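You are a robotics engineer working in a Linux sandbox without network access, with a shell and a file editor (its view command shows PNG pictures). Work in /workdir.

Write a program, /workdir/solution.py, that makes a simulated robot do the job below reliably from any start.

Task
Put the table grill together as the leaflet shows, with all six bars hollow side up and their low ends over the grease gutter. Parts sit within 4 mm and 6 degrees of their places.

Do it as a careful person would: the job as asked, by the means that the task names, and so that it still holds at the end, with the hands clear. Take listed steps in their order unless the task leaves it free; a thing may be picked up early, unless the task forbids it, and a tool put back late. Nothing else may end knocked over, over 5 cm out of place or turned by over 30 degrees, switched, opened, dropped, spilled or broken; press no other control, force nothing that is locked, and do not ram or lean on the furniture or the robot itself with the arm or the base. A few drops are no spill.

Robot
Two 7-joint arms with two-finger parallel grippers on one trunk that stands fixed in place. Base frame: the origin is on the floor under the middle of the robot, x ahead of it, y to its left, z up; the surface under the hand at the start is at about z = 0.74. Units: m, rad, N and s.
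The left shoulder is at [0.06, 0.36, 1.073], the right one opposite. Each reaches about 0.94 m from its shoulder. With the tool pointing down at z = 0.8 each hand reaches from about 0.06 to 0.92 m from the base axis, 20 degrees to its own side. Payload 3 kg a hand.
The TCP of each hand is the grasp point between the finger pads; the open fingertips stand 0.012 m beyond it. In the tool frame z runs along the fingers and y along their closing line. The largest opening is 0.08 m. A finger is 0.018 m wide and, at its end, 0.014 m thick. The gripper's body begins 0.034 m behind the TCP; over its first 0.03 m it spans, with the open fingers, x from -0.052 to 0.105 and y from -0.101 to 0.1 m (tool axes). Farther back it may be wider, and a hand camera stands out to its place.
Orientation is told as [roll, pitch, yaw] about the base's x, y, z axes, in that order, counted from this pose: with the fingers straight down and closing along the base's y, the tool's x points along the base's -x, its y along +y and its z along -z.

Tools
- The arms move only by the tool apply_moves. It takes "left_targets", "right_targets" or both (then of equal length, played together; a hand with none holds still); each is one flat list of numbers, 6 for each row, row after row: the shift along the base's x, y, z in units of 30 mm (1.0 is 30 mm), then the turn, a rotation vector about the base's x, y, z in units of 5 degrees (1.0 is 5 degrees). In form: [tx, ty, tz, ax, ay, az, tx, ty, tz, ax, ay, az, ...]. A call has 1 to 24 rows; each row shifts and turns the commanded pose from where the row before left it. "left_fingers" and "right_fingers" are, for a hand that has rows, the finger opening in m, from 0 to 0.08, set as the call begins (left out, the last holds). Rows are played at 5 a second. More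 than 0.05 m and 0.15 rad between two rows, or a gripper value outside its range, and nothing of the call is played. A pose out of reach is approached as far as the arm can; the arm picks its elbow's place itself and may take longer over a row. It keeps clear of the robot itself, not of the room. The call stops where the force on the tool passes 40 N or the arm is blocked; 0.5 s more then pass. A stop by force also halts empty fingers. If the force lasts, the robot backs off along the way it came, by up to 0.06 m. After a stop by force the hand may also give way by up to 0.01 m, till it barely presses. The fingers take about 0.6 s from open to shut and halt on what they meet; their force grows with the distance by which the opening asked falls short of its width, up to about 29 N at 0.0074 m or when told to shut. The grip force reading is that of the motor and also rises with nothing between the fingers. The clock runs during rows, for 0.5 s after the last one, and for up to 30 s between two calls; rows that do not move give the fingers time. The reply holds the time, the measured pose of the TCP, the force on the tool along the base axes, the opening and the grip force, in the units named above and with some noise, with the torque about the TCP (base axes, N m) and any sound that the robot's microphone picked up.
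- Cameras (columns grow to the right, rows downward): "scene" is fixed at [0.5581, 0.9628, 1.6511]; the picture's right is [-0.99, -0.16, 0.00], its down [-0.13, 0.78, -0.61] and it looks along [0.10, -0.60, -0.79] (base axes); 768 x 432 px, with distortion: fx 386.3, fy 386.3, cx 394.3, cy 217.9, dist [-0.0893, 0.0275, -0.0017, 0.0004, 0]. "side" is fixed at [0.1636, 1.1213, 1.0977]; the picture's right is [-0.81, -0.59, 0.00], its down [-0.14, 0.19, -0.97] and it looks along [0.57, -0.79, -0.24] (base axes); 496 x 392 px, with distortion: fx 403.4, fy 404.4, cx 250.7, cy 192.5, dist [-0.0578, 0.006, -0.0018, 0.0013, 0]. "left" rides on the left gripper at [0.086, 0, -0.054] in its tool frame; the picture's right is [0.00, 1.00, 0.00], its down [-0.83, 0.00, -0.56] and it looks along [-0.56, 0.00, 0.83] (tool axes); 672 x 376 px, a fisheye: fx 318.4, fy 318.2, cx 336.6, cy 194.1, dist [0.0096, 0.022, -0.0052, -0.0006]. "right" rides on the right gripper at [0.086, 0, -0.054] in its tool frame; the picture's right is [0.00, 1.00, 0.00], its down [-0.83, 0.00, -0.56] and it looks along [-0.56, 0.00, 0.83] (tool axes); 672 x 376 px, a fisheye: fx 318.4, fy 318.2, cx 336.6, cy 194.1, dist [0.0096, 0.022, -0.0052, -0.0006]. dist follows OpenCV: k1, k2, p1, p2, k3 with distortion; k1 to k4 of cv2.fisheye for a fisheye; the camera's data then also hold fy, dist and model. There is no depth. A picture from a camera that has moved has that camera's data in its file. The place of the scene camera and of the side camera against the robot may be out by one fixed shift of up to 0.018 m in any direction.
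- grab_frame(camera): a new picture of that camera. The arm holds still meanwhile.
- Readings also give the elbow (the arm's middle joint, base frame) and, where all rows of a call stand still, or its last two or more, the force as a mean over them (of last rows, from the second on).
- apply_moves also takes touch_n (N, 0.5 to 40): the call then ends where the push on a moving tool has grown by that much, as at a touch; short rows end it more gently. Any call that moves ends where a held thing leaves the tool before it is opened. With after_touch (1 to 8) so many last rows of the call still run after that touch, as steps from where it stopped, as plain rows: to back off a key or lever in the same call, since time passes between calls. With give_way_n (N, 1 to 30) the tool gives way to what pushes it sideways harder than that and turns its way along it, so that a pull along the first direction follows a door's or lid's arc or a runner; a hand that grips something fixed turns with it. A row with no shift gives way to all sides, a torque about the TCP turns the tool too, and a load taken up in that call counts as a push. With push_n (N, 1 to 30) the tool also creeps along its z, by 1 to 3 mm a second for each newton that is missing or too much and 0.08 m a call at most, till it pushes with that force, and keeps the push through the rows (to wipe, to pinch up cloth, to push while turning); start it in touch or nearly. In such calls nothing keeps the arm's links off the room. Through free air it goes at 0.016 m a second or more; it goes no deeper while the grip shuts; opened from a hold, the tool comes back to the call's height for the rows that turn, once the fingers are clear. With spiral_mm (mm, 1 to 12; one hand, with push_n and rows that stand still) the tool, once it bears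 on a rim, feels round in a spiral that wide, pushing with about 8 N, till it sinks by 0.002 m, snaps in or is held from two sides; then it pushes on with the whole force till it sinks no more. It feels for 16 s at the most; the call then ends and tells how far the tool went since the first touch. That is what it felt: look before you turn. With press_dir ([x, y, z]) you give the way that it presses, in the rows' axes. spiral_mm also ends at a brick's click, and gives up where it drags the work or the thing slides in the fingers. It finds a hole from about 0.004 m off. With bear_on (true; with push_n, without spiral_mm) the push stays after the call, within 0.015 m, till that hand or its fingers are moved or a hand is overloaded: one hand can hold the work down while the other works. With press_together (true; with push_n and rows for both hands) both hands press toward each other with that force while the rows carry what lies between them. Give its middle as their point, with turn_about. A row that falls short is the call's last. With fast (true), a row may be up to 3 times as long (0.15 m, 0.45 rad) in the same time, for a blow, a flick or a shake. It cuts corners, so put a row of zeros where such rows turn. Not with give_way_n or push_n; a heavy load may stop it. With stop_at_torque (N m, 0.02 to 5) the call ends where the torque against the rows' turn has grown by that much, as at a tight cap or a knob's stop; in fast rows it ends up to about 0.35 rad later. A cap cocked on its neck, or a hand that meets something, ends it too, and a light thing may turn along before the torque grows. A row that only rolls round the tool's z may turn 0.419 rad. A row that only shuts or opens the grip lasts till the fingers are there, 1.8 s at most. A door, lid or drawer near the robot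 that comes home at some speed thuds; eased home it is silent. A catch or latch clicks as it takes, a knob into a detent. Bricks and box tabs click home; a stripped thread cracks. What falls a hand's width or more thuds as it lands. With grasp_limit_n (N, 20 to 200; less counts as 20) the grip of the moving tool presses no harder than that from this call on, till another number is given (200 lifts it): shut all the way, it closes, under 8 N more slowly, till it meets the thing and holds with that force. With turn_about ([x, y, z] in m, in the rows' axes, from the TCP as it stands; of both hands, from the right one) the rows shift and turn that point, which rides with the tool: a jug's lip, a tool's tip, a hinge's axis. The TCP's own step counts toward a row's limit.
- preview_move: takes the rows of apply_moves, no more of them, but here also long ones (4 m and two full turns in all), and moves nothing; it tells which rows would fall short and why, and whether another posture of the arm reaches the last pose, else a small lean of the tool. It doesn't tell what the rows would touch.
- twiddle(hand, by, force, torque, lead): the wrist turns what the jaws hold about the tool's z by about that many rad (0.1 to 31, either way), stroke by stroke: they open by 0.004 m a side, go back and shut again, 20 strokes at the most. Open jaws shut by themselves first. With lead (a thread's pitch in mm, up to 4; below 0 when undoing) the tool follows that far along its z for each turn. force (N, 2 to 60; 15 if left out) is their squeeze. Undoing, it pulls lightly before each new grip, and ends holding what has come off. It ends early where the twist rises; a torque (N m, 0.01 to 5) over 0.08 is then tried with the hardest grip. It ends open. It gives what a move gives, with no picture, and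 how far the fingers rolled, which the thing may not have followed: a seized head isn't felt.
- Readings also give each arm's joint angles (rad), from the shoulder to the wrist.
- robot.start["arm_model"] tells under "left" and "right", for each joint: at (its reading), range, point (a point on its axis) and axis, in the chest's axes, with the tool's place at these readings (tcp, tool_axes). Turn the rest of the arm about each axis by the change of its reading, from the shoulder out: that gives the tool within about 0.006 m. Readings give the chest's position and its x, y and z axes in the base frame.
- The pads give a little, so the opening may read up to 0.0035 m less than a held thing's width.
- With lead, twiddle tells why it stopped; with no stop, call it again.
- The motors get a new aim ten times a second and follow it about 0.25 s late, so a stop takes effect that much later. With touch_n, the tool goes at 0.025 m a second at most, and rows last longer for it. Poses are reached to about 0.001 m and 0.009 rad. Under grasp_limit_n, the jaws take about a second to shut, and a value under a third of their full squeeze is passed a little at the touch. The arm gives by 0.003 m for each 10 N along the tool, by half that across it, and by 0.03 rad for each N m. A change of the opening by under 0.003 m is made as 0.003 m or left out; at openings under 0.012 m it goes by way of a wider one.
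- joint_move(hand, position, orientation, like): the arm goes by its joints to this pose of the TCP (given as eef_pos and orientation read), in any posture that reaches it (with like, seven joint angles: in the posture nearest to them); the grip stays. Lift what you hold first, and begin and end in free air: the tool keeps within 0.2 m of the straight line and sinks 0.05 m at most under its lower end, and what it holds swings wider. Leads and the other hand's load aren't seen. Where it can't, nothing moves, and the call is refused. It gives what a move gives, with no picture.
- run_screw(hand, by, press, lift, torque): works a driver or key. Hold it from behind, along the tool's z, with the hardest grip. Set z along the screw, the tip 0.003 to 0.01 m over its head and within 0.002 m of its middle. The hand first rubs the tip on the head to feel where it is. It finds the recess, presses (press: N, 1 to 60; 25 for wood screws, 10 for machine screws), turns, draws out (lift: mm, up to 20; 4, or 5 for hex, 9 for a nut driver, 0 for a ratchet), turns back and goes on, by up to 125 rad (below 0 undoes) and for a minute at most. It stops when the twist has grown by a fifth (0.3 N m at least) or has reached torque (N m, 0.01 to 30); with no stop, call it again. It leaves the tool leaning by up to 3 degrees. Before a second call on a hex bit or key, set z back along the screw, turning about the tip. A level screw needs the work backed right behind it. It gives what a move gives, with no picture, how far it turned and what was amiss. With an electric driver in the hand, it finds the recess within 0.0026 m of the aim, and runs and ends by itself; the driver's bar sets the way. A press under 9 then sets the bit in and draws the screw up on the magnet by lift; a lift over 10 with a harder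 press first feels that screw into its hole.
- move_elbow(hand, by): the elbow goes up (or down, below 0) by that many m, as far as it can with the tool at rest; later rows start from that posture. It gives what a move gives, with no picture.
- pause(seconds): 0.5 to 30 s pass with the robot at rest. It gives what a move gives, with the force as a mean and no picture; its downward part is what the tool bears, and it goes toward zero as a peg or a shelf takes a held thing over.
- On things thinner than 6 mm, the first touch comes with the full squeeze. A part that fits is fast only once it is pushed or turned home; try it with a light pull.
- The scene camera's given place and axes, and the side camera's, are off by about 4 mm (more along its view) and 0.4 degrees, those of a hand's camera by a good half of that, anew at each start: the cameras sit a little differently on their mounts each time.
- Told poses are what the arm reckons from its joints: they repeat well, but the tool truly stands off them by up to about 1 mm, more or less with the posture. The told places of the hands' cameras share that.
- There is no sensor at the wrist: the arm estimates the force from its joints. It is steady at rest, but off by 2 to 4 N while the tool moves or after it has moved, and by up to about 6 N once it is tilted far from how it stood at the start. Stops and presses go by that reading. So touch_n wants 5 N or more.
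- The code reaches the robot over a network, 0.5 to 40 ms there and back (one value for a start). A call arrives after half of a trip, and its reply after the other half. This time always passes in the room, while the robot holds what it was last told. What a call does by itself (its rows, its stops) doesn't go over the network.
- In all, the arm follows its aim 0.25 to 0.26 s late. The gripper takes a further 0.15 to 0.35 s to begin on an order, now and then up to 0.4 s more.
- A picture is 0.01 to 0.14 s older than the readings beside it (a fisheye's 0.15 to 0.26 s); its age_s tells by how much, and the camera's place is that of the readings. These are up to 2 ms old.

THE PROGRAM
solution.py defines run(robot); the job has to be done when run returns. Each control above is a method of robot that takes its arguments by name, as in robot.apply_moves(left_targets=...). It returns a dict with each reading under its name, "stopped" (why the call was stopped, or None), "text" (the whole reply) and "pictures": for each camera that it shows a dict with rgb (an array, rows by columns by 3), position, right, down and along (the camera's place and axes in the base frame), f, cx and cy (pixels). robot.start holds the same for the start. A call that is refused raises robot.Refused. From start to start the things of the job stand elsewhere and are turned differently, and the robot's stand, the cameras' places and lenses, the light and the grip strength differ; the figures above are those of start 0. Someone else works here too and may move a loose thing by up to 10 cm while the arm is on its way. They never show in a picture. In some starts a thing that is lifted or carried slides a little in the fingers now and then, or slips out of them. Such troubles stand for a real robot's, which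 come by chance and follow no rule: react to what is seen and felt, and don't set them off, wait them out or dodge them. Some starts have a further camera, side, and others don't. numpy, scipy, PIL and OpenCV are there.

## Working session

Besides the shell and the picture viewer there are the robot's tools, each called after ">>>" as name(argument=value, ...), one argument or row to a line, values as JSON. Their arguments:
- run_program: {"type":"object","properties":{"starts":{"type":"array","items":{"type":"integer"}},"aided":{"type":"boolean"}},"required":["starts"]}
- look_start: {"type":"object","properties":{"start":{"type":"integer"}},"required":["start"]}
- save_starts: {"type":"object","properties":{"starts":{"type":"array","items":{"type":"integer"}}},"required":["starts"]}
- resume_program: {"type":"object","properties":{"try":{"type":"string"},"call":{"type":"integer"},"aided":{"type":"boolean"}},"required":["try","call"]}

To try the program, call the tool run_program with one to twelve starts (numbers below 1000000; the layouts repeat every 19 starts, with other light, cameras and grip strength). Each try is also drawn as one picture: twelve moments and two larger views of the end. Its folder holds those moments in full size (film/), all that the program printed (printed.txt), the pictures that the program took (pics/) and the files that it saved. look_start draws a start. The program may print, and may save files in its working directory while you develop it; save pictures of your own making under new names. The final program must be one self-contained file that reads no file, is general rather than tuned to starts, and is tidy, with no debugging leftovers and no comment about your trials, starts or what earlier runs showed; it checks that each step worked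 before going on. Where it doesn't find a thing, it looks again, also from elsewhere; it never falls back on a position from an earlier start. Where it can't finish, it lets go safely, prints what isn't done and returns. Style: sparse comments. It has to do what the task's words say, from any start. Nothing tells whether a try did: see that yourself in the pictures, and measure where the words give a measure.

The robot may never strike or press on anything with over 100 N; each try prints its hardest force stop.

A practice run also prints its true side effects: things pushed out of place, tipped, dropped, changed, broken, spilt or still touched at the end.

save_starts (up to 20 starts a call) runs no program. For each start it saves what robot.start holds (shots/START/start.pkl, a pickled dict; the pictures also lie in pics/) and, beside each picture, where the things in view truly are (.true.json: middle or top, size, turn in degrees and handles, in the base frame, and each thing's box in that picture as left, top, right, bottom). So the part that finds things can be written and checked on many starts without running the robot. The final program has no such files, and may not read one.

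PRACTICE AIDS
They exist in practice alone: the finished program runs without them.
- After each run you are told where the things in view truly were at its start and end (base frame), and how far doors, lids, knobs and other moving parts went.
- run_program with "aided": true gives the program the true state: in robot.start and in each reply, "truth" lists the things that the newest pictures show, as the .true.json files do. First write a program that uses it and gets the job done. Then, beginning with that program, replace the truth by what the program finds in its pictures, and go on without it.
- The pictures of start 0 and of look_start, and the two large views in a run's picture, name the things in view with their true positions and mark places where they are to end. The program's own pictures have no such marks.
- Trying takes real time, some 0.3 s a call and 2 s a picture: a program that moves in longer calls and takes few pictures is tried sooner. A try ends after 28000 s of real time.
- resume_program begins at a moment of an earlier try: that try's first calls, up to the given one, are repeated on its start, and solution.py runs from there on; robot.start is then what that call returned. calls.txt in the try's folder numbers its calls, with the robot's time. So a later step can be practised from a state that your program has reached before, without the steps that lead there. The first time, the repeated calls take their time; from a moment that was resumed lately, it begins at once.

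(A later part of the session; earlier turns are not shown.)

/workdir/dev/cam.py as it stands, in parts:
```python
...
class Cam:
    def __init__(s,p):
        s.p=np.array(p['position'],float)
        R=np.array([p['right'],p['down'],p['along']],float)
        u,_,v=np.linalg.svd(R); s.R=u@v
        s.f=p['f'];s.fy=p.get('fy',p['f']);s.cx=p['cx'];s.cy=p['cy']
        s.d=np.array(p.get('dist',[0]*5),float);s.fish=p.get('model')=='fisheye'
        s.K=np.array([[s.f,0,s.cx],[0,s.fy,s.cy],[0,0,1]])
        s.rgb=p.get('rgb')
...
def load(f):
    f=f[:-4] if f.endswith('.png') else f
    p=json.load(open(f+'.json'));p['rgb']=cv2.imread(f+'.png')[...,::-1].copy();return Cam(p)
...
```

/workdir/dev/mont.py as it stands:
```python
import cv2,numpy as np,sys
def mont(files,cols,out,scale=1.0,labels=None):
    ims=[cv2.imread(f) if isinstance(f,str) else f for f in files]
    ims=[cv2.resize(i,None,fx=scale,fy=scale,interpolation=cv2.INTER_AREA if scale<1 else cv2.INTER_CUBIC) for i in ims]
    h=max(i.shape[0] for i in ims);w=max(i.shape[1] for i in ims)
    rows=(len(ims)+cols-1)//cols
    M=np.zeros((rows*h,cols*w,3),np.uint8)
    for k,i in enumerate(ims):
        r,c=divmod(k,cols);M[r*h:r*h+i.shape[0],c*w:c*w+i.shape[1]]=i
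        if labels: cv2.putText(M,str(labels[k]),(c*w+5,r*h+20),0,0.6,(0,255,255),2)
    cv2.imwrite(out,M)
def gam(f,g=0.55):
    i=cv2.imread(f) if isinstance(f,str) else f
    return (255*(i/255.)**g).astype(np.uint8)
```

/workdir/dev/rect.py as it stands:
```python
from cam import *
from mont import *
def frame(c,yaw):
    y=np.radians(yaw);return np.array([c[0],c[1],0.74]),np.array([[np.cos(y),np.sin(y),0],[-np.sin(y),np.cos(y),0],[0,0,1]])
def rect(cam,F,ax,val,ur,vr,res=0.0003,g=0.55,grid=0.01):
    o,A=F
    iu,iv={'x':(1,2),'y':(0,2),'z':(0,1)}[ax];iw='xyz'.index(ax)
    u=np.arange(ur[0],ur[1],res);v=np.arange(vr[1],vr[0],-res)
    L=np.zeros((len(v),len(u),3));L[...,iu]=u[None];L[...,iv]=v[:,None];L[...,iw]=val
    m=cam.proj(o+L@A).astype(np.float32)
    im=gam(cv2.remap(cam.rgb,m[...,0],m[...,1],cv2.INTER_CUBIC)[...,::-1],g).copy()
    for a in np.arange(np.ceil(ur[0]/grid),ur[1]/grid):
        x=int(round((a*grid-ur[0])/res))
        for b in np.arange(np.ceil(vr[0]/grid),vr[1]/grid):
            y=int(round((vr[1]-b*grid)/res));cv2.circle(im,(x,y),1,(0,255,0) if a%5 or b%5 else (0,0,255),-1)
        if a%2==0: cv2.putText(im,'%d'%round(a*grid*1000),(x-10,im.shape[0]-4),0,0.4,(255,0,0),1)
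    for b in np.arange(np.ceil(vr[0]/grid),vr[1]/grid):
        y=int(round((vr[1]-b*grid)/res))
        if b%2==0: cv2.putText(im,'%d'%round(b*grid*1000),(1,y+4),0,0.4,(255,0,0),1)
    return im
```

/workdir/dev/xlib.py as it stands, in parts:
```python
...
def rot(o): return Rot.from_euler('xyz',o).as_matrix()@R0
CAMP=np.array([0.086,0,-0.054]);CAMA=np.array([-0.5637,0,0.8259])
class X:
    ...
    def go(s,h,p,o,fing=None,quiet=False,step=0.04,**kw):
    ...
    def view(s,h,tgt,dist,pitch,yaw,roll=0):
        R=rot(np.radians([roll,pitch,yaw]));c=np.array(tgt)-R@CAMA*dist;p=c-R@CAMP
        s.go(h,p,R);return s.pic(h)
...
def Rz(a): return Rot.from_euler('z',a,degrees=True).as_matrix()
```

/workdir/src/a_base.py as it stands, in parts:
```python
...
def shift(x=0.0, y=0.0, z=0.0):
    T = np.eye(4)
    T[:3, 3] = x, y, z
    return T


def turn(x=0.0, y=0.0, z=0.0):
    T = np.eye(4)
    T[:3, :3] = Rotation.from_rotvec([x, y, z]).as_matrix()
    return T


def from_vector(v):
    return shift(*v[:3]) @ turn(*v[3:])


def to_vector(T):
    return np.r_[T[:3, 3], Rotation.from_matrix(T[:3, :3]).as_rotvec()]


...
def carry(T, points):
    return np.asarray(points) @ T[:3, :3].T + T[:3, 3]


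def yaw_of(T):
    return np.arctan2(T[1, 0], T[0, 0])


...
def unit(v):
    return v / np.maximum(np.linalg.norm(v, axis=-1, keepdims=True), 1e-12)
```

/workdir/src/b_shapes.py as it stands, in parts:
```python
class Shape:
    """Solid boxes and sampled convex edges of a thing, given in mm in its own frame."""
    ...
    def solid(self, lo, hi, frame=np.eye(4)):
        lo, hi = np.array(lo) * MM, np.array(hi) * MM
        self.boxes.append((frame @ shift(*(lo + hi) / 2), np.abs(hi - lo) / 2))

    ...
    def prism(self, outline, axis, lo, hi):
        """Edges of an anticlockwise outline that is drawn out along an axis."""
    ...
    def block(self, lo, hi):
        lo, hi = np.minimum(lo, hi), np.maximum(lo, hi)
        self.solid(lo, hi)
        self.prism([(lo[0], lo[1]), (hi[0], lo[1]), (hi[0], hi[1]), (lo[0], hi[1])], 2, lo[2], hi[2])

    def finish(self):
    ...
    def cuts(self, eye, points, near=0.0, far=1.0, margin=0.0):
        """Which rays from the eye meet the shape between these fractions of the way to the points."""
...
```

```bash
cd /workdir/src && cat > c_parts.py <<'E'
def brazier_shape(length=118.0, width=82.5, wall=3.0, foot=20.0, floor=23.0, front=62.0, rear=80.0, top=98.0,
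                  slot_y=60.0, slot=4.0, front_seat=72.0, rear_seat=81.0, hook_x=80.0, hook_w=6.0,
                  hook_z=57.0, hook_y=119.5, lip=66.0):
    """x along the rails, y from the hooks to the rear wall, z up from the table."""
    s = Shape()
    inner = length - wall
    s.solid((-length, -width, foot), (length, width, floor))
    s.block((-inner, -width, foot), (inner, wall - width, front))
    s.block((-inner, width - wall, foot), (inner, width, rear))
    steps = [(-width, top), (-slot_y - slot, front_seat), (-slot_y + slot, top),
             (slot_y - slot, rear_seat), (slot_y + slot, top), (width, top)]
    spans = [(a, b, z) for (a, z), (b, _) in zip(steps, steps[1:])]
    outline = [(-width, foot), (width, foot)] + [p for a, b, z in spans[::-1] for p in ((b, z), (a, z))]
    for side in (-1, 1):
        lo, hi = sorted((side * inner, side * length))
        s.prism(outline, 0, lo, hi)
        for a, b, z in spans:
            s.solid((lo, a, foot), (hi, b, z))
        x = side * hook_x
        s.block((x - hook_w, wall - hook_y, hook_z - wall), (x + hook_w, -width, hook_z))
        s.block((x - hook_w, -hook_y, hook_z - wall), (x + hook_w, wall - hook_y, lip))
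        s.solid((side * 138, -46, 52), (side * 155, 46, 69))
        for y in (-62, 62):
            s.solid((side * 90, y - 8, 0), (side * 106, y + 8, foot))
    return s.finish()


def tray_shape(length, width, height, wall=2.0):
    s = Shape()
    s.solid((-length, -width, 0), (length, width, wall))
    for side in (-1, 1):
        s.block((-length, side * width, 0), (length, side * (width - wall), height))
        s.block((side * length, wall - width, 0), (side * (length - wall), width - wall, height))
    return s.finish()


def rail_shape(length=128.0, half=3.0, top=42.0, depth=9.0, ear=12.0, body=113.5, foot=110.0):
    s = Shape(3.0)
    notches = [p for x in np.arange(90, -91, -36) for p in ((x + depth, top), (x, top - depth), (x - depth, top))]
    end = [(foot, 0), (body, 7), (body, ear), (length, ear), (length, top)]
    s.prism(end + notches + [(-x, z) for x, z in end[::-1]], 1, -half, half)
    s.solid((-foot, -half, 0), (foot, half, ear))
    s.solid((-length, -half, ear), (length, half, top - depth))
    for x in np.arange(-108, 109, 36):
        s.solid((x - 9, -half, top - depth), (x + 9, half, top))
    return s.finish()


def bar_shape(length=95.0, edge=12.0, sheet=2.0):
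    """x along the bar, z up from the keel of the V."""
    s = Shape()
    t = sheet / 2 ** 0.5
    s.prism([(0, 0), (edge, edge), (edge - t, edge + t), (0, 2 * t), (t - edge, edge + t), (-edge, edge)],
            0, -length, length)
    leg = edge * 2 ** 0.5
    s.solid((-length, 0, 0), (length, leg, sheet), turn(x=45 * DEG))
    s.solid((-length, 0, 0), (length, sheet, leg), turn(x=45 * DEG))
    return s.finish()


def rail_stand_shape():
    s = Shape()
    s.block((-95, -50, 0), (95, 50, 10))
    for x, y, side in itertools.product((-75, 75), (-25, 25), (-1, 1)):
        s.block((x - 12, y + side * 3.5, 10), (x + 12, y + side * 15.5, 24))
    return s.finish()


def bar_stand_shape():
    s = Shape()
    s.block((-70, -120, 0), (70, 120, 8))
    for x in (-60, 60):
        s.solid((x - 6, -120, 8), (x + 6, 120, 20))
    return s.finish()


def hand_shape(opening):
    s = Shape()
    gap = opening / 2 / MM
    for side in (-1, 1):
        s.solid((-10, side * (gap - 1), -11), (10, side * (gap + 15), 13))
        s.solid((-11, side * (gap + 3), -24), (11, side * (gap + 22), -11))
        s.solid((-12, side * gap, -36), (12, side * (gap + 28), -24))
    s.solid((-30, -101, -100), (20, 101, -34))
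    return s.finish()


BRAZIER = brazier_shape()
PAN = tray_shape(102, 55, 28)
GUTTER = tray_shape(110, 14, 20)
RAIL = rail_shape()
BAR = bar_shape()
RAIL_STAND = rail_stand_shape()
BAR_STAND = bar_stand_shape()


E
cat > d_vision.py <<'E'
class View:
    """A hand camera's picture. The mount holds the estimated error of that camera's told place."""

    def __init__(self, picture, tool, opening, mount):
        u, _, v = np.linalg.svd(np.array([picture["right"], picture["down"], picture["along"]], float).T)
        self.told = shift(*picture["position"])
        self.told[:3, :3] = u @ v
        self.focal = np.array([picture["f"], picture.get("fy", picture["f"])])
        self.centre = np.array([picture["cx"], picture["cy"]])
        self.dist = np.array(picture["dist"], float)
        self.tool, self.mount, self.hand = tool, mount, hand_shape(opening)
        self.image = cv2.GaussianBlur(np.asarray(picture["rgb"], np.float32), (0, 0), 0.5)

    @property
    def pose(self):
        return self.told @ from_vector(self.mount)

    @property
    def eye(self):
        return self.pose[:3, 3]

    def project(self, points):
        c = carry(inv(self.pose), points)
        r = np.maximum(np.hypot(c[..., 0], c[..., 1]), 1e-9)
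        angle = np.arctan2(r, c[..., 2])
        a2, k = np.minimum(angle, 1.4) ** 2, self.dist
        bent = angle * (1 + a2 * (k[0] + a2 * (k[1] + a2 * (k[2] + a2 * k[3]))))
        return c[..., :2] * (bent / r)[..., None] * self.focal + self.centre

    def inside(self, pixels, border=5):
        size = np.array(self.image.shape[1::-1])
        within = ((pixels > border) & (pixels < size - 1 - border)).all(-1)
        return within & (np.linalg.norm((pixels - self.centre) / self.focal, axis=-1) < 1.05)

    def sees(self, points, blockers=()):
        seen = self.inside(self.project(points))
        for shape, pose, margin in [(self.hand, self.tool, MM)] + [(s, T, 0.3 * MM) for s, T in blockers]:
            back = inv(pose)
            seen[seen] = ~shape.cuts(carry(back, self.eye), carry(back, points[seen]), margin=margin)
        return seen

    def sample(self, pixels):
        if pixels.size == 0:
            return np.zeros(pixels.shape[:-1] + (3,), np.float32)
        return cv2.remap(self.image, pixels.astype(np.float32), None, cv2.INTER_LINEAR,
                         borderMode=cv2.BORDER_REPLICATE)


class Edges:
    """Contrast across those edges of a shape that a view shows, for offsets within a radius (px)."""

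    STEP = 0.5

    def __init__(self, view, shape, pose, radius, blockers=()):
        eye = carry(inv(pose), view.eye)
        sight = unit(shape.points - eye)
        facing1, facing2 = -(sight * shape.n1).sum(1), -(sight * shape.n2).sum(1)
        lifted = shape.points + 0.3 * MM * (shape.n1 + shape.n2)
        keep = (np.maximum(facing1, facing2) > 0.03) & (np.abs((sight * shape.tangents).sum(1)) < 0.95)
        keep[keep] = ~shape.cuts(eye, lifted[keep])
        keep[keep] = view.sees(carry(pose, lifted[keep]), blockers)
        self.view, self.index = view, np.flatnonzero(keep)
        self.contour = np.minimum(facing1, facing2)[keep] < 0.03
        self.outline = self.contour & ~shape.cuts(eye, lifted[keep], 1.0, 9.0)
        self.points = carry(pose, shape.points[keep])
        self.pixels = view.project(self.points)
        slopes = np.stack([view.project(self.points + 1e-5 * e) - self.pixels for e in np.eye(3)], 2) / 1e-5
        along = unit(np.einsum("nij,nj->ni", slopes, shape.tangents[keep] @ pose[:3, :3].T))
        across = along[:, ::-1] * (1, -1)
        gain = np.einsum("ni,nij->nj", across, slopes)
        outward = np.where((gain * ((shape.n1 + shape.n2)[keep] @ pose[:3, :3].T)).sum(1) < 0, -1, 1)[:, None]
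        self.across, self.gain = across * outward, gain * outward
        self.offsets = np.arange(-radius - 2, radius + 2.1, self.STEP)
        line = self.pixels[:, None] + self.offsets[:, None] * self.across[:, None]
        profile = sum(view.sample(line + d * along[:, None]) for d in (-1.5, 0, 1.5)) / 3
        self.slope = gaussian_filter1d(profile, 1.0, axis=1, order=1, mode="nearest") / self.STEP
        self.strength = np.linalg.norm(self.slope, axis=2)
        self.level = gaussian_filter1d(np.linalg.norm(profile, axis=2), 3.0, axis=1, mode="nearest")
        self.contrast = self.strength / (self.level + 40)

    def motion(self, frame):
        """Pixels of edge shift for each component of a small move of the points, in that frame."""
        gain = self.gain @ frame[:3, :3]
        return np.c_[gain, np.cross(carry(inv(frame), self.points), gain)]

    def nearest(self, radius):
        """Offset (px) and quality (0 to 1) of the best edge near each sample."""
        s = self.strength
        peak = np.zeros(s.shape, bool)
        peak[:, 1:-1] = (s[:, 1:-1] > s[:, :-2]) & (s[:, 1:-1] >= s[:, 2:])
        quality = np.clip((self.contrast - 0.015) / 0.06, 0, 1) * (peak & (np.abs(self.offsets) <= radius))
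        merit = (quality + 2 * np.minimum(self.contrast, 0.3) * (quality > 0)) * (1 - 0.6 * np.abs(self.offsets) / radius)
        rows, best = np.arange(len(s)), np.clip(merit.argmax(1), 1, s.shape[1] - 2)
        a, b, c = s[rows, best - 1], s[rows, best], s[rows, best + 1]
        fine = np.clip(0.5 * (a - c) / np.minimum(a - 2 * b + c, -1e-6), -0.5, 0.5)
        return self.offsets[best] + fine * self.STEP, quality[rows, best]


E
cat > ../dev/lib.py <<'E'
import sys,json,glob,re,pickle,os,time
src=''.join(open(f).read() for f in sorted(glob.glob('/workdir/src/[a-z]_*.py')))
exec(compile(src,'all_src','exec'),globals())
from mont import mont,gam
NOM=None
def loadview(f,mount,opening=0.08,tool=None):
    f=f[:-4] if f.endswith('.png') else f
    p=json.load(open(f+'.json'));p['rgb']=cv2.imread(f+'.png')[...,::-1].copy()
    v=View(p,np.eye(4),opening,mount)
    if tool is None:
        M=np.eye(4);M[:3,:3]=np.array([[0,1,0],[-0.8269,0,-0.5624],[-0.5624,0,0.8269]]).T;M[:3,3]=[0.0855,0,-0.054]
        tool=v.told@inv(M)
    v.tool=tool;v.name=os.path.basename(f)
    return v
def overlay(v,items,scale=2,g=0.6,r=2.5,blockers=()):
    im=gam(np.clip(v.image[...,::-1],0,255).astype(np.uint8),g);im=cv2.resize(im,None,fx=scale,fy=scale,interpolation=cv2.INTER_CUBIC)
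    for sh,T in items:
        e=Edges(v,sh,T,3,blockers);d,q=e.nearest(r)
        for p,dd,qq,o in zip(e.pixels,d,q,e.outline):
            c=(0,255,0) if qq>0.2 and abs(dd)<0.7 else (0,255,255) if qq>0.2 else (0,0,255)
            cv2.circle(im,tuple(int(round(a*16)) for a in (p+0.5)*scale-0.5),16,c,-1,cv2.LINE_AA,4)
    return im
def tpose(c,yaw,z=0.74): return shift(c[0],c[1],z)@turn(z=yaw*DEG)
E
cat > ../dev/fitdims.py <<'E'
from lib import *
import inspect
from scipy.optimize import least_squares
def fitdims(runs,fn,free,poses,rad=(6,4,3,2,2,1.5),fixed={},mount_sig=(0.002,0.004),sel=None):
    """runs: list of list of views; poses: list of lists of poses"""
    d0={k:v.default for k,v in inspect.signature(fn).parameters.items()};d0.update(fixed)
    for R in rad:
        sh=fn(**d0);var=[]
        L=np.array([np.r_[l[0],l[1]] for l in sh.lines])
        a,b=L[sh.line_of,:3]*MM,L[sh.line_of,3:]*MM;s=np.linalg.norm(sh.points-a,axis=1)/np.linalg.norm(b-a,axis=1)
        for k in free:
            s2=fn(**{**d0,k:d0[k]+0.01});L2=np.array([np.r_[l[0],l[1]] for l in s2.lines]);dL=(L2-L)[sh.line_of]/0.01
            var.append(dL[:,:3]*(1-s[:,None])+dL[:,3:]*s[:,None])
        n=len(free)+sum(6+6*len(P) for P in poses);A=[];B=[];W=[];pri=np.zeros(n);pr=np.zeros(n);pri[:len(free)]=1/0.003
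        o=len(free)
        for views,P in zip(runs,poses):
            pri[o:o+6]=[1/mount_sig[0]]*3+[1/mount_sig[1]]*3;pr[o:o+6]=-views[0].mount
            for j,T in enumerate(P):
                oo=o+6+6*j;pri[oo:oo+6]=[10,10,3000,1e4,1e4,1]
                for v in views:
                    e=Edges(v,sh,T,R,[(sh,U) for U in P if U is not T]);d,q=e.nearest(R)
                    if R>3.5: q=q*e.outline
                    if sel: q=q*sel(e,sh)
                    J=np.zeros((len(d),n));g=e.gain@T[:3,:3]
                    for i in range(len(free)): J[:,i]=(g*var[i][e.index]).sum(1)
                    J[:,o:o+6]=-e.motion(v.pose);J[:,oo:oo+6]=e.motion(T)
                    A.append(J);B.append(d);W.append(q)
            o+=6+6*len(P)
        A=np.vstack(A);B=np.concatenate(B);W=np.concatenate(W);x=np.zeros(n)
        for it in range(8):
            r=B-A@x;w=W/(1+(r/(R/4))**2)**2/8
            x=np.linalg.solve(A.T@(A*w[:,None])+np.diag(pri**2),A.T@(w*B)+pri**2*pr)
        for i,k in enumerate(free): d0[k]+=x[i]/MM
        o=len(free)
        for views,P in zip(runs,poses):
            views[0].mount+=x[o:o+6]
            for j in range(len(P)): P[j]=P[j]@from_vector(x[o+6+6*j:o+12+6*j])
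            o+=6+6*len(P)
    print('med',np.median(np.abs(r[W>0.3])).round(3),{k:round(float(d0[k]),2) for k in free})
    for views,P in zip(runs,poses): print('  mount',(views[0].mount[:3]/MM).round(2),(views[0].mount[3:]/DEG).round(2),[((T[:3,3]/MM).round(1),round(yaw_of(T)/DEG,2)) for T in P])
    return d0
def runviews(run,hand,sl):
    m=np.zeros(6);return [loadview(f,m) for f in sorted(glob.glob(f'../runs/{run}/pics/*{hand}.png'))[sl]]
E
cd ../dev; cat > t1.py <<'E'
from fitdims import *
runs=[runviews('003_start4','left',slice(1,15)),runviews('003_start10','left',slice(1,15))]
poses=[[tpose([0.778,0.216],-87.3)@shift(y=0.0185)],[tpose([0.823,0.221],80)@shift(y=0.0185)]]
fitdims(runs,brazier_shape,[],poses)
d=fitdims(runs,brazier_shape,'length width wall foot front rear top slot_y slot front_seat rear_seat hook_x hook_w hook_z hook_y lip'.split(),poses,rad=(3.4,3,3,2,2,2,1.5,1.5))
sh=brazier_shape(**d)
mont([overlay(runs[0][i],[(sh,poses[0][0])],1.4) for i in (0,5)]+[overlay(runs[1][i],[(sh,poses[1][0])],1.4) for i in (3,9)],2,'m1.png')
E
python3 t1.py
```

```text
med 0.463 {}
  mount [ 1.67 -0.65 -2.96] [-0.02  0.09 -0.01] [(array([794.8, 217.2, 739.9]), np.float64(-86.95))]
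  mount [-0.27  0.77 -1.14] [-0.17  0.11  0.07] [(array([803.6, 223.9, 740.3]), np.float64(80.08))]
med 0.308 {'length': 117.38, 'width': 82.51, 'wall': 3.72, 'foot': 20.94, 'front': 61.78, 'rear': 79.77, 'top': 97.94, 'slot_y': 59.75, 'slot': 3.99, 'front_seat': 74.13, 'rear_seat': 81.83, 'hook_x': 76.37, 'hook_w': 5.22, 'hook_z': 58.29, 'hook_y': 117.9, 'lip': 66.93}
  mount [ 1.47 -0.97 -1.86] [-0.05  0.12 -0.13] [(array([794.7, 217.2, 739.8]), np.float64(-86.8))]
  mount [-0.29  0.79 -0.02] [-0.21  0.13  0.  ] [(array([804. , 223.9, 740.5]), np.float64(80.17))]
```

View /workdir/dev/m1.png

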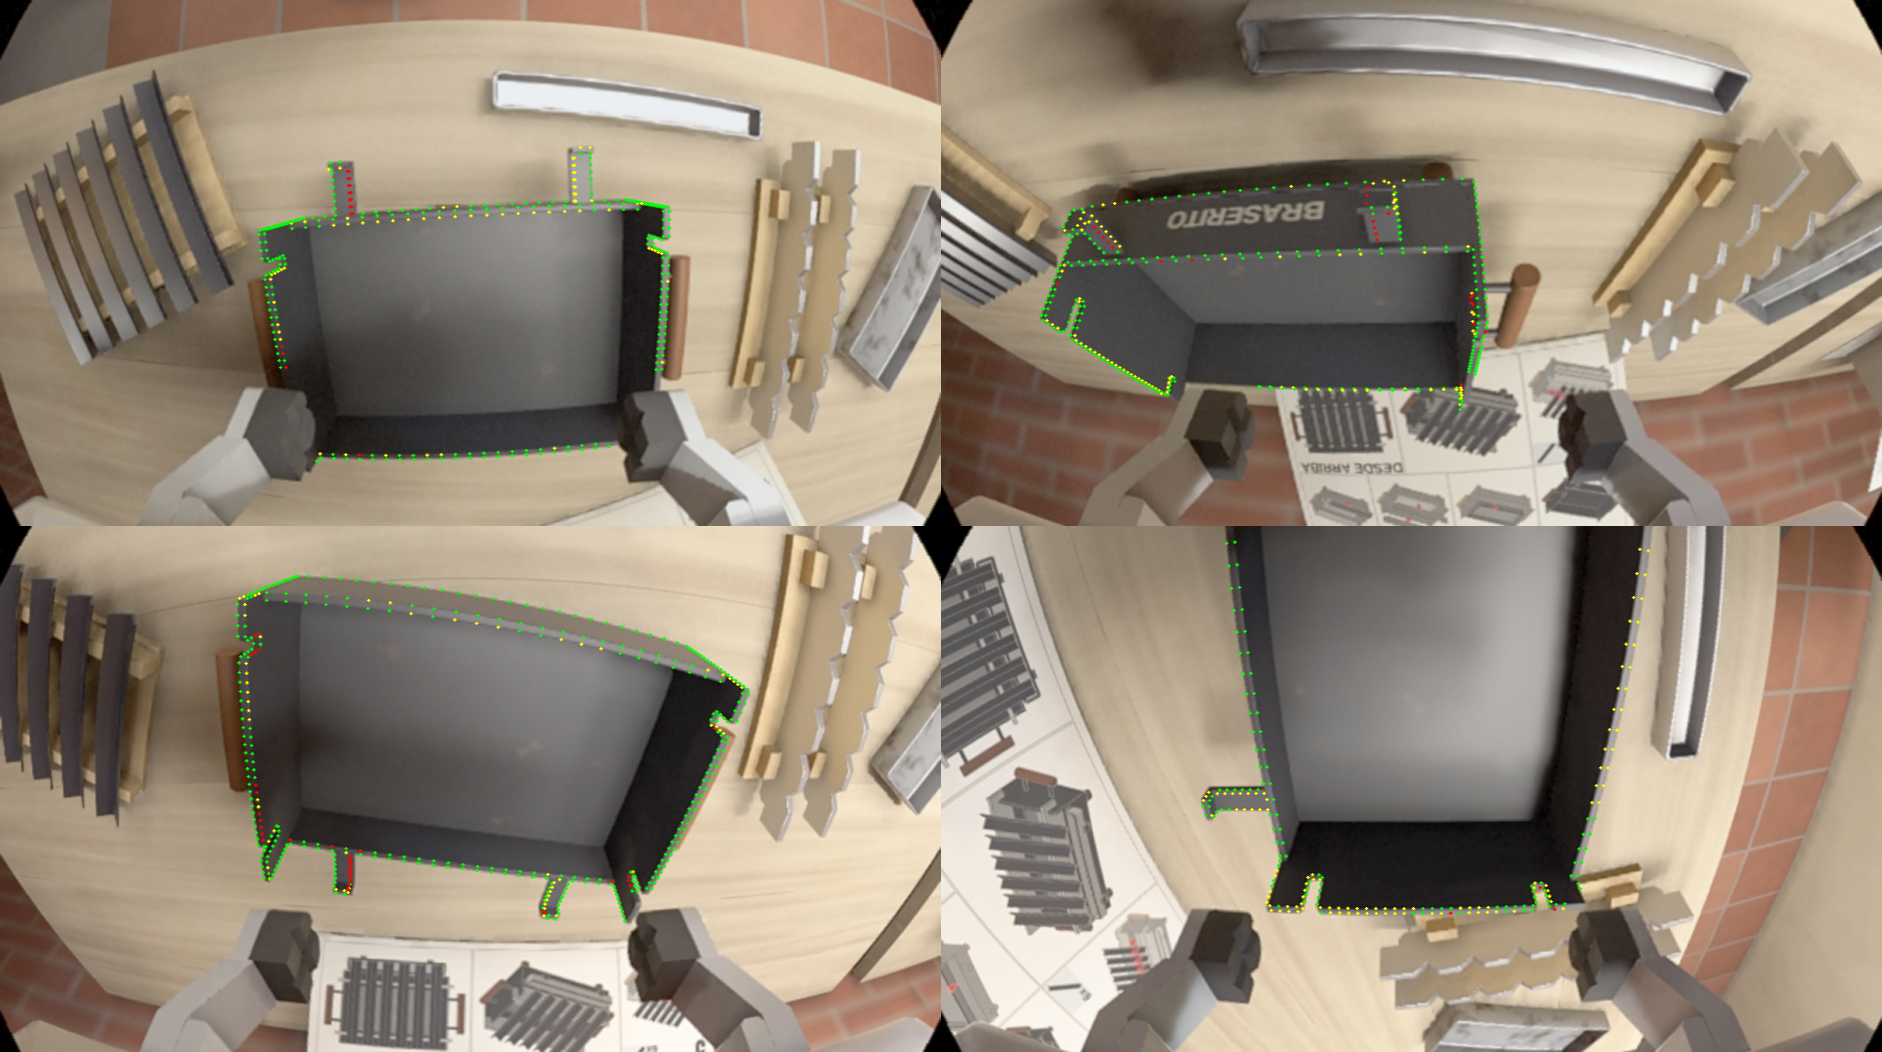

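```bash
cd /workdir/dev; cat > t1.py <<'E'
from fitdims import *
runs=[runviews('003_start4','left',slice(1,15)),runviews('003_start10','left',slice(1,15))]
poses=[[tpose([0.778,0.216],-87.3)@shift(y=0.0185)],[tpose([0.823,0.221],80)@shift(y=0.0185)]]
fx=dict(hook_x=75,hook_y=119,front_seat=74,rear_seat=82,foot=21,wall=3.5,hook_z=58)
fitdims(runs,brazier_shape,[],poses,fixed=fx)
d=fitdims(runs,brazier_shape,'length width wall foot front rear top slot_y slot front_seat rear_seat hook_x hook_w hook_z hook_y lip'.split(),poses,rad=(3.4,3,3,2,2,2,1.5,1.5),fixed=fx)
m=[r[0].mount for r in runs]
def V(run,k,sl,h='left'):
    return [loadview(f,m[k].copy()) for f in []] or runs2(run,k,sl,h)
def runs2(run,k,sl,h):
    mm=m[k].copy() if h=='left' else np.zeros(6)
    return [loadview(f,mm) for f in sorted(glob.glob(f'../runs/{run}/pics/*{h}.png'))[sl]]
def pan(length=102,width=55,height=28,wall=2.0): return tray_shape(length,width,height,wall)
def gut(length=110,width=14,height=20,wall=2.0): return tray_shape(length,width,height,wall)
ims=[]
R=[V('003_start4',0,slice(15,21)),V('003_start10',1,slice(15,21))]
P=[[tpose([0.781,0.685],149)],[tpose([0.765,0.692],153)]]
d=fitdims(R,pan,'length width height wall'.split(),P);ims.append(overlay(R[0][5],[(pan(**d),P[0][0])],1.4))
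P=[[tpose([0.779,0.533],-1,0.75),tpose([0.778,0.483],-1,0.75)],[tpose([0.751,0.51],3,0.75),tpose([0.753,0.46],3,0.75)]]
d=fitdims(R,rail_shape,'length half top depth ear body foot'.split(),P,rad=(4,3,2,2,1.5))
PS=[[tpose([0.7785,0.508],-1)],[tpose([0.752,0.485],3)]]
fitdims(R,rail_stand_shape,[],PS)
ims.append(overlay(R[0][1],[(rail_shape(**d),p) for p in P[0]]+[(RAIL_STAND,PS[0][0])],1.4))
R=[V('003_start4',0,slice(21,24)),V('003_start10',1,slice(21,24))]
P=[[tpose([0.634,0.341],-92)],[tpose([0.646,0.213],-92)]]
d=fitdims(R,gut,'length width height wall'.split(),P);ims.append(overlay(R[0][1],[(gut(**d),P[0][0])],1.4))
R=[V('003_start4',0,slice(1,5),'right'),V('003_start10',1,slice(1,5),'right')]
B=[tpose([0.7235,-0.1045],-67.6+90),tpose([0.741,-0.1363],-120+90)]
P=[[b@shift(0,y,0.021) for y in np.arange(-0.1,0.11,0.04)] for b in B]
d=fitdims(R,bar_shape,'length edge sheet'.split(),P);ims.append(overlay(R[0][1],[(bar_shape(**d),p) for p in P[0]]+[(BAR_STAND,B[0])],1.4))
mont(ims,2,'m1.png')
E
sed -i 's/round(yaw_of(T)\/DEG,2)) for T in P/round(float(yaw_of(T)\/DEG),2)) for T in P/; s/((T\[:3,3\]\/MM).round(1),/((T[:3,3]\/MM).round(1).tolist(),/' fitdims.py; python3 t1.py
```

```text
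med 0.41 {}
  mount [ 1.45 -0.84 -2.72] [-0.02  0.16 -0.08] [([794.7, 217.3, 739.6], -86.86)]
  mount [-0.21  0.8  -1.06] [-0.16  0.14  0.1 ] [([803.7, 224.1, 740.3], 80.08)]
med 0.314 {'length': 117.34, 'width': 82.48, 'wall': 3.71, 'foot': 21.15, 'front': 61.97, 'rear': 79.97, 'top': 98.14, 'slot_y': 59.75, 'slot': 3.98, 'front_seat': 74.29, 'rear_seat': 82.05, 'hook_x': 74.73, 'hook_w': 6.82, 'hook_z': 58.51, 'hook_y': 117.93, 'lip': 67.15}
  mount [ 1.47 -0.99 -1.8 ] [-0.05  0.13 -0.14] [([794.7, 217.2, 739.6], -86.8)]
  mount [-0.34  0.82  0.06] [-0.22  0.14  0.01] [([804.1, 223.9, 740.3], 80.16)]
med 0.253 {'length': 100.14, 'width': 53.34, 'height': 25.01, 'wall': 0.02}
  mount [ 0.73 -0.97 -0.57] [ 0.05  0.1  -0.03] [([780.1, 685.5, 739.8], 148.55)]
  mount [-0.31  0.52  0.22] [-0.03 -0.01 -0.09] [([762.0, 691.3, 740.0], 153.35)]
med 0.406 {'length': 127.28, 'half': 2.88, 'top': 41.74, 'depth': 9.06, 'ear': 12.31, 'body': 112.54, 'foot': 108.72}
  mount [ 1.33 -1.74 -1.19] [-0.12  0.18 -0.01] [([777.7, 533.9, 750.0], -0.67), ([777.0, 484.1, 749.8], -0.73)]
  mount [-0.4   1.05  0.04] [-0.1   0.01 -0.07] [([748.3, 508.8, 749.9], 2.59), ([750.4, 459.4, 750.2], 2.7)]
med 0.425 {}
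  mount [ 1.77 -0.02 -2.  ] [-0.03  0.09  0.  ] [([777.9, 507.6, 739.6], -0.82)]
  mount [ 0.75  0.97 -0.93] [-0.04  0.05  0.  ] [([750.1, 485.2, 739.8], 2.59)]
med 0.333 {'length': 107.61, 'width': 12.48, 'height': 18.61, 'wall': 1.74}
  mount [ 0.53 -0.9  -0.15] [ 0.05  0.02 -0.  ] [([632.2, 340.1, 739.9], -92.54)]
  mount [-0.32  0.63  0.16] [-0.03 -0.01  0.  ] [([644.4, 212.4, 739.9], -92.03)]
med 0.505 {'length': 93.93, 'edge': 12.7, 'sheet': 1.48}
  mount [0.11 0.05 2.02] [ 0.04 -0.03 -0.03] [([759.5, -197.1, 760.9], 22.28), ([744.9, -159.6, 761.2], 22.31), ([729.8, -122.4, 761.2], 22.13), ([714.7, -85.5, 761.3], 22.17), ([699.6, -48.4, 761.4], 22.21), ([684.7, -11.2, 761.1], 22.28)]
  mount [-0.74  0.75 -1.86] [-0.16  0.05 -0.02] [([690.3, -221.0, 761.2], -30.01), ([710.2, -186.6, 761.1], -30.06), ([730.1, -152.3, 761.0], -30.1), ([750.0, -118.1, 761.0], -30.04), ([769.8, -83.9, 761.1], -30.04), ([789.6, -49.8, 761.1], -29.88)]
```

View /workdir/dev/m1.png

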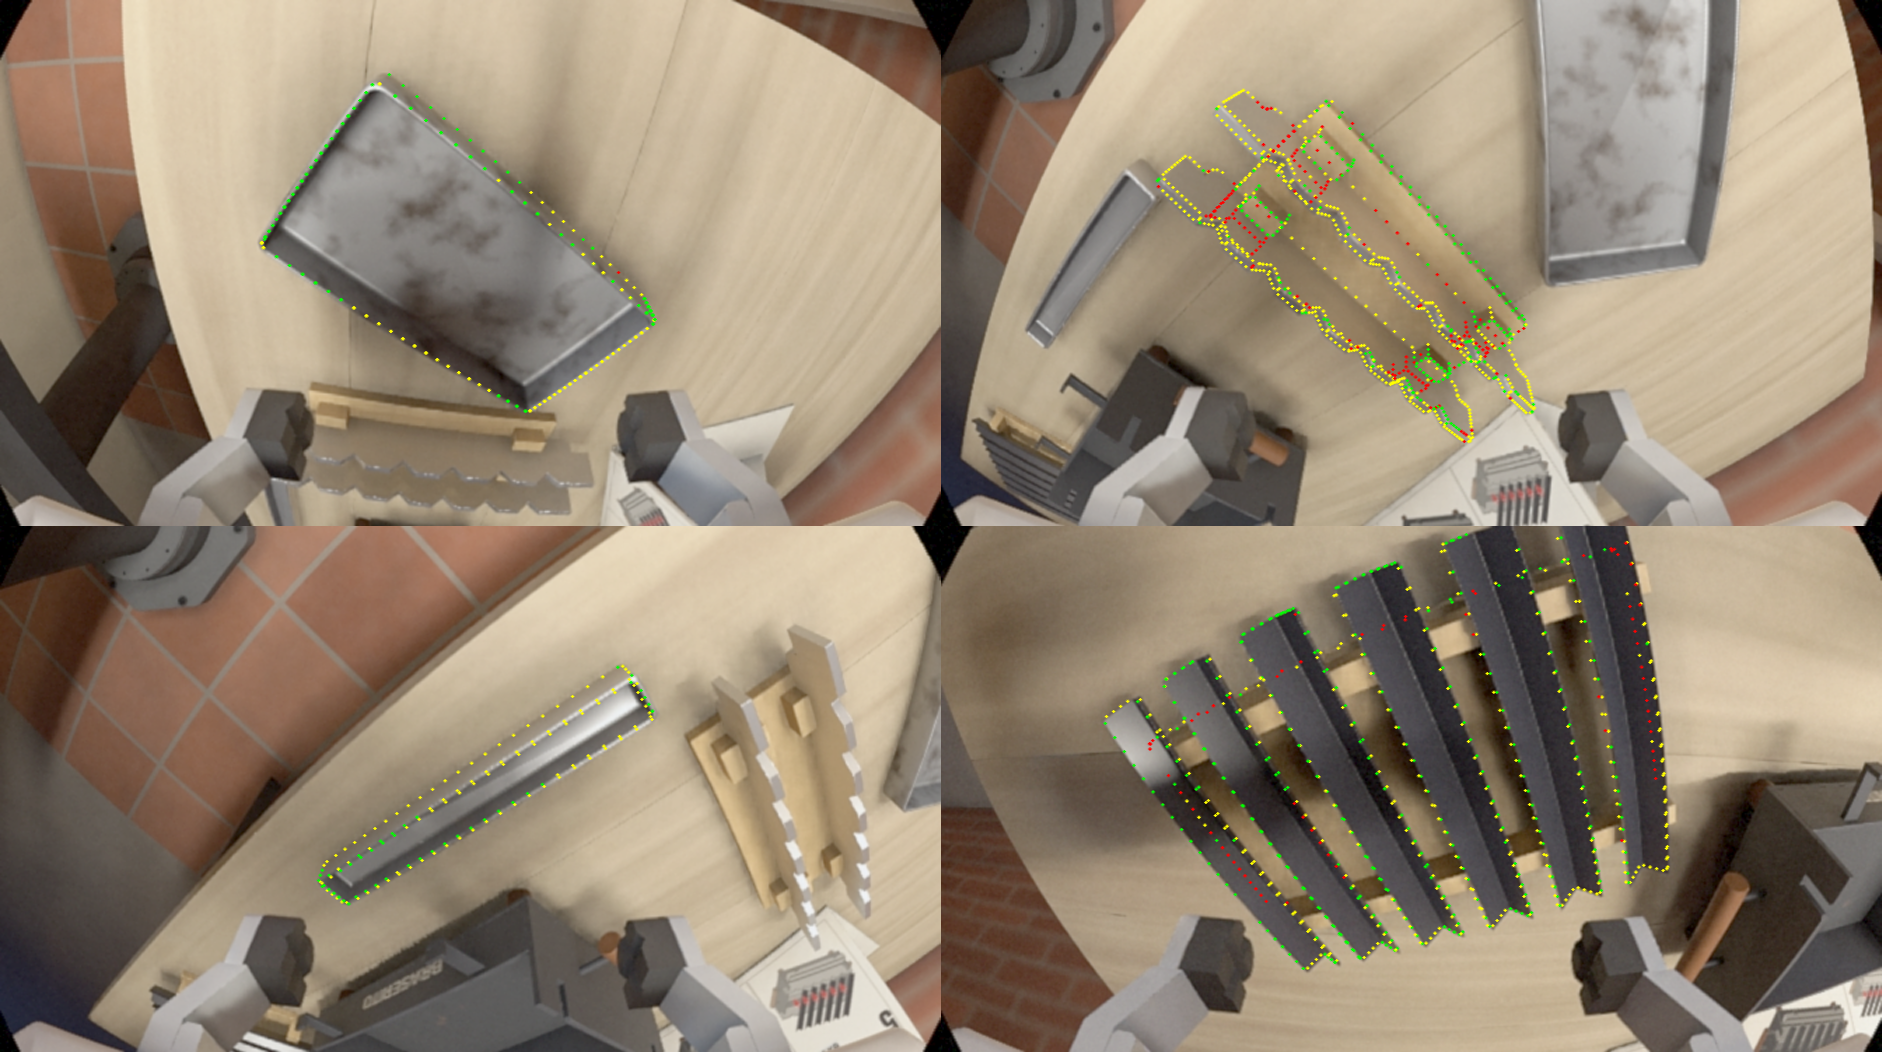

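```bash
cd /workdir && cat dev/xlib.py > solution.py; cat >> solution.py <<'E'
def run(robot):
    x=X(robot);h='left';log=[]
    def pic():
        r=x.pic(h);log.append(dict(pos=x.r[h+'_eef_pos'],ori=x.r[h+'_orientation'],w=x.r[h+'_gripper_width']))
    x.go(h,[0.70,0.52,0.95],[0,0,0],None,True)
    x.go(h,[0.72,0.70,0.86],[0,0,0],None,True)
    for w in (0.08,0.06,0.04,0.026,0.012,0.0):
        x.go(h,[0.72,0.70,0.86],[0,0,0],w,True);x.go(h,[0.72,0.70,0.86],[0,0,0],None,True);pic()
    x.go(h,[0.72,0.60,1.0],[0,0,0],0.08,True)
    x.go(h,[0.75,0.1,1.0],[0,-20,0],None,True)
    r=robot.grab_frame(camera='scene');L=[t for t in r['truth'] if t['name']=='leaflet'];print(L)
    r=x.pic(h);log.append({});L=[t for t in r['truth'] if t['name']=='leaflet'];print(L)
    c=np.array(L[0]['centre']);A=Rz(L[0]['yaw'])
    for dx,dz,d in ((0.15,-0.07,0.17),(0.16,-0.068,0.165),(0.14,-0.072,0.16),(0.0,-0.07,0.17),(0.07,0.04,0.17),(-0.05,0.04,0.17)):
        tgt=c+A@[dx,dz*0.577-0.015,dz]
        R=rot(np.radians([0,-14,-15]));p=tgt-R@CAMA*d-R@CAMP
        x.go(h,p,R);pic()
    json.dump(log,open('log.json','w'))
E
```

```text
(no output)
```

>>> run_program(
  starts=[11],
  aided=true,
)

```text
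start 11: the program ran to its end; ended at 31 s after 36 calls; force stops 0; side effects: none; picture: runs/007_start11/film.png
truly, at the start (base frame, m): table brazier middle [0.737, 0.09, 0.789], turned -90.0 degrees; coal pan middle [0.755, 0.532, 0.754], turned 10.0 degrees; grease gutter middle [0.578, 0.156, 0.75], turned -101.0 degrees; notched rail middle [0.723, 0.372, 0.771], turned -5.0 degrees; notched rail middle [0.719, 0.322, 0.771], turned -5.0 degrees; grill bar middle [0.826, -0.196, 0.769], turned -123.0 degrees; grill bar middle [0.804, -0.229, 0.769], turned -123.0 degrees; grill bar middle [0.782, -0.263, 0.769], turned -123.0 degrees; grill bar middle [0.76, -0.296, 0.769], turned -123.0 degrees; grill bar middle [0.738, -0.33, 0.769], turned -123.0 degrees; grill bar middle [0.716, -0.363, 0.769], turned -123.0 degrees; slotted block middle [0.721, 0.347, 0.752], turned -95.0 degrees
truly, at the end (base frame, m): table brazier middle [0.737, 0.09, 0.789], turned -90.0 degrees; coal pan middle [0.755, 0.532, 0.754], turned 10.0 degrees; grease gutter middle [0.578, 0.156, 0.75], turned -101.0 degrees; notched rail middle [0.723, 0.372, 0.771], turned -5.0 degrees; notched rail middle [0.719, 0.322, 0.771], turned -5.0 degrees; grill bar middle [0.826, -0.196, 0.769], turned -123.0 degrees; grill bar middle [0.804, -0.229, 0.769], turned -123.0 degrees; grill bar middle [0.782, -0.263, 0.769], turned -123.0 degrees; grill bar middle [0.76, -0.296, 0.769], turned -123.0 degrees; grill bar middle [0.738, -0.33, 0.769], turned -123.0 degrees; grill bar middle [0.716, -0.363, 0.769], turned -123.0 degrees; leaflet middle [1.078, -0.025, 0.873], turned -87.0 degrees; notched block middle [0.771, -0.28, 0.754], turned -123.0 degrees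; slotted block middle [0.721, 0.347, 0.752], turned -95.0 degrees
[{'name': 'leaflet', 'centre': [1.078, -0.025, 0.873], 'size': [0.42, 0.193, 0.265], 'yaw': -87.0, 'tilt': 0, 'foot_top_z': [0.74, 1.005]}]
[{'name': 'leaflet', 'centre': [1.078, -0.025, 0.873], 'size': [0.42, 0.193, 0.265], 'yaw': -87.0, 'tilt': 0, 'foot_top_z': [0.74, 1.005]}]
left [ 1.0011 -0.1698  0.8845] -> [0.8411, 0.0013, 0.9569] [  0.3 -17.4  -5.6] None F [1.1, -0.1, 0.1] w 0.0799 27.6 SHORT
left [ 1.0064 -0.1807  0.8831] -> [0.8412, 0.0003, 0.9565] [  0.2 -17.6  -5.6] None F [-0.1, -1.4, -0.1] w 0.0799 28.3 SHORT
left [ 1.0067 -0.1618  0.8758] -> [0.8412, 0.0005, 0.9565] [  0.3 -17.6  -5.6] None F [-0.2, -1.3, 0.0] w 0.0799 29.0 SHORT
left [ 0.9933 -0.02    0.8845] -> [0.8413, 0.0005, 0.9565] [  0.3 -17.6  -5.6] None F [0.0, -1.4, 0.0] w 0.0799 29.8 SHORT
left [ 1.0603 -0.0866  0.9945] -> [0.8413, 0.0005, 0.9565] [  0.3 -17.6  -5.6] None F [-0.1, -1.3, -0.1] w 0.0799 30.5 SHORT
left [1.054  0.0332 0.9945] -> [0.8415, 0.0015, 0.9565] [  0.3 -17.5  -6.1] None F [-0.8, -1.2, 0.3] w 0.0799 31.2 SHORT
```

```bash
cd /workdir/dev; cat ../runs/007_start11/log.json | cut -c1-700; echo; cat > t2.py <<'E'
from lib import *
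import rect as RR, cam as CC
log=json.load(open('../runs/007_start11/log.json'))
F=sorted(glob.glob('../runs/007_start11/pics/*left.png'))[1:7]
ims=[]
for k in (0,3,5):
    i=gam(F[k],0.55);ims.append(cv2.resize(i[255:376,150:400] if k else i[255:376,60:310],None,fx=2.6,fy=2.6,interpolation=cv2.INTER_CUBIC))
top=np.hstack(ims);ims=[]
for k in (0,3,5):
    c=CC.load(F[k]);l=log[k];T=shift(*l['pos']);T[:3,:3]=Rotation.from_euler('xyz',l['ori']).as_matrix()@DOWNWARD[:3,:3]
    print(to_vector(inv(T)@loadview(F[k],np.zeros(6)).told).round(4))
    y0=-l['w']/2
    ims.append(RR.rect(c,(T[:3,3],T[:3,:3].T),'x',0.009,(y0-0.032,y0+0.02),(-0.035,0.02),0.00008,0.55,0.002))
b=np.hstack([i[:,:650] for i in ims]);w=min(top.shape[1],b.shape[1])
cv2.imwrite('m1.png',np.vstack([top[:,:w],b[:,:w]]))
E
python3 t2.py
```

```text
[{"pos": [0.7205, 0.7005, 0.8599], "ori": [0.0, 0.0, 0.0], "w": 0.0799}, {"pos": [0.7207, 0.6996, 0.8602], "ori": [0.0, 0.0, 0.0], "w": 0.0601}, {"pos": [0.7197, 0.6996, 0.8603], "ori": [0.0, 0.0, 0.0], "w": 0.04}, {"pos": [0.7198, 0.7009, 0.8602], "ori": [0.0, 0.0, 0.0], "w": 0.0259}, {"pos": [0.7197, 0.6999, 0.8604], "ori": [0.0, 0.0, 0.0], "w": 0.0119}, {"pos": [0.7206, 0.6996, 0.8602], "ori": [0.0, 0.0, 0.0], "w": 0.0}, {}, {"pos": [0.8411, 0.0013, 0.9569], "ori": [0.005, -0.304, -0.098], "w": 0.0799}, {"pos": [0.8412, 0.0003, 0.9565], "ori": [0.003, -0.307, -0.098], "w": 0.0799}, {"pos": [0.8412, 0.0005, 0.9565], "ori": [0.005, -0.307, -0.098], "w": 0.0799}, {"pos": [0.8413, 0.0005, 0.9

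[ 8.7200e-02  5.0000e-04 -5.4900e-02 -4.6700e-01 -4.6720e-01  1.5209e+00]
[ 8.6800e-02  3.0000e-04 -5.4800e-02 -4.6710e-01 -4.6750e-01  1.5205e+00]
[ 8.6900e-02  4.0000e-04 -5.4900e-02 -4.6720e-01 -4.6760e-01  1.5205e+00]
```

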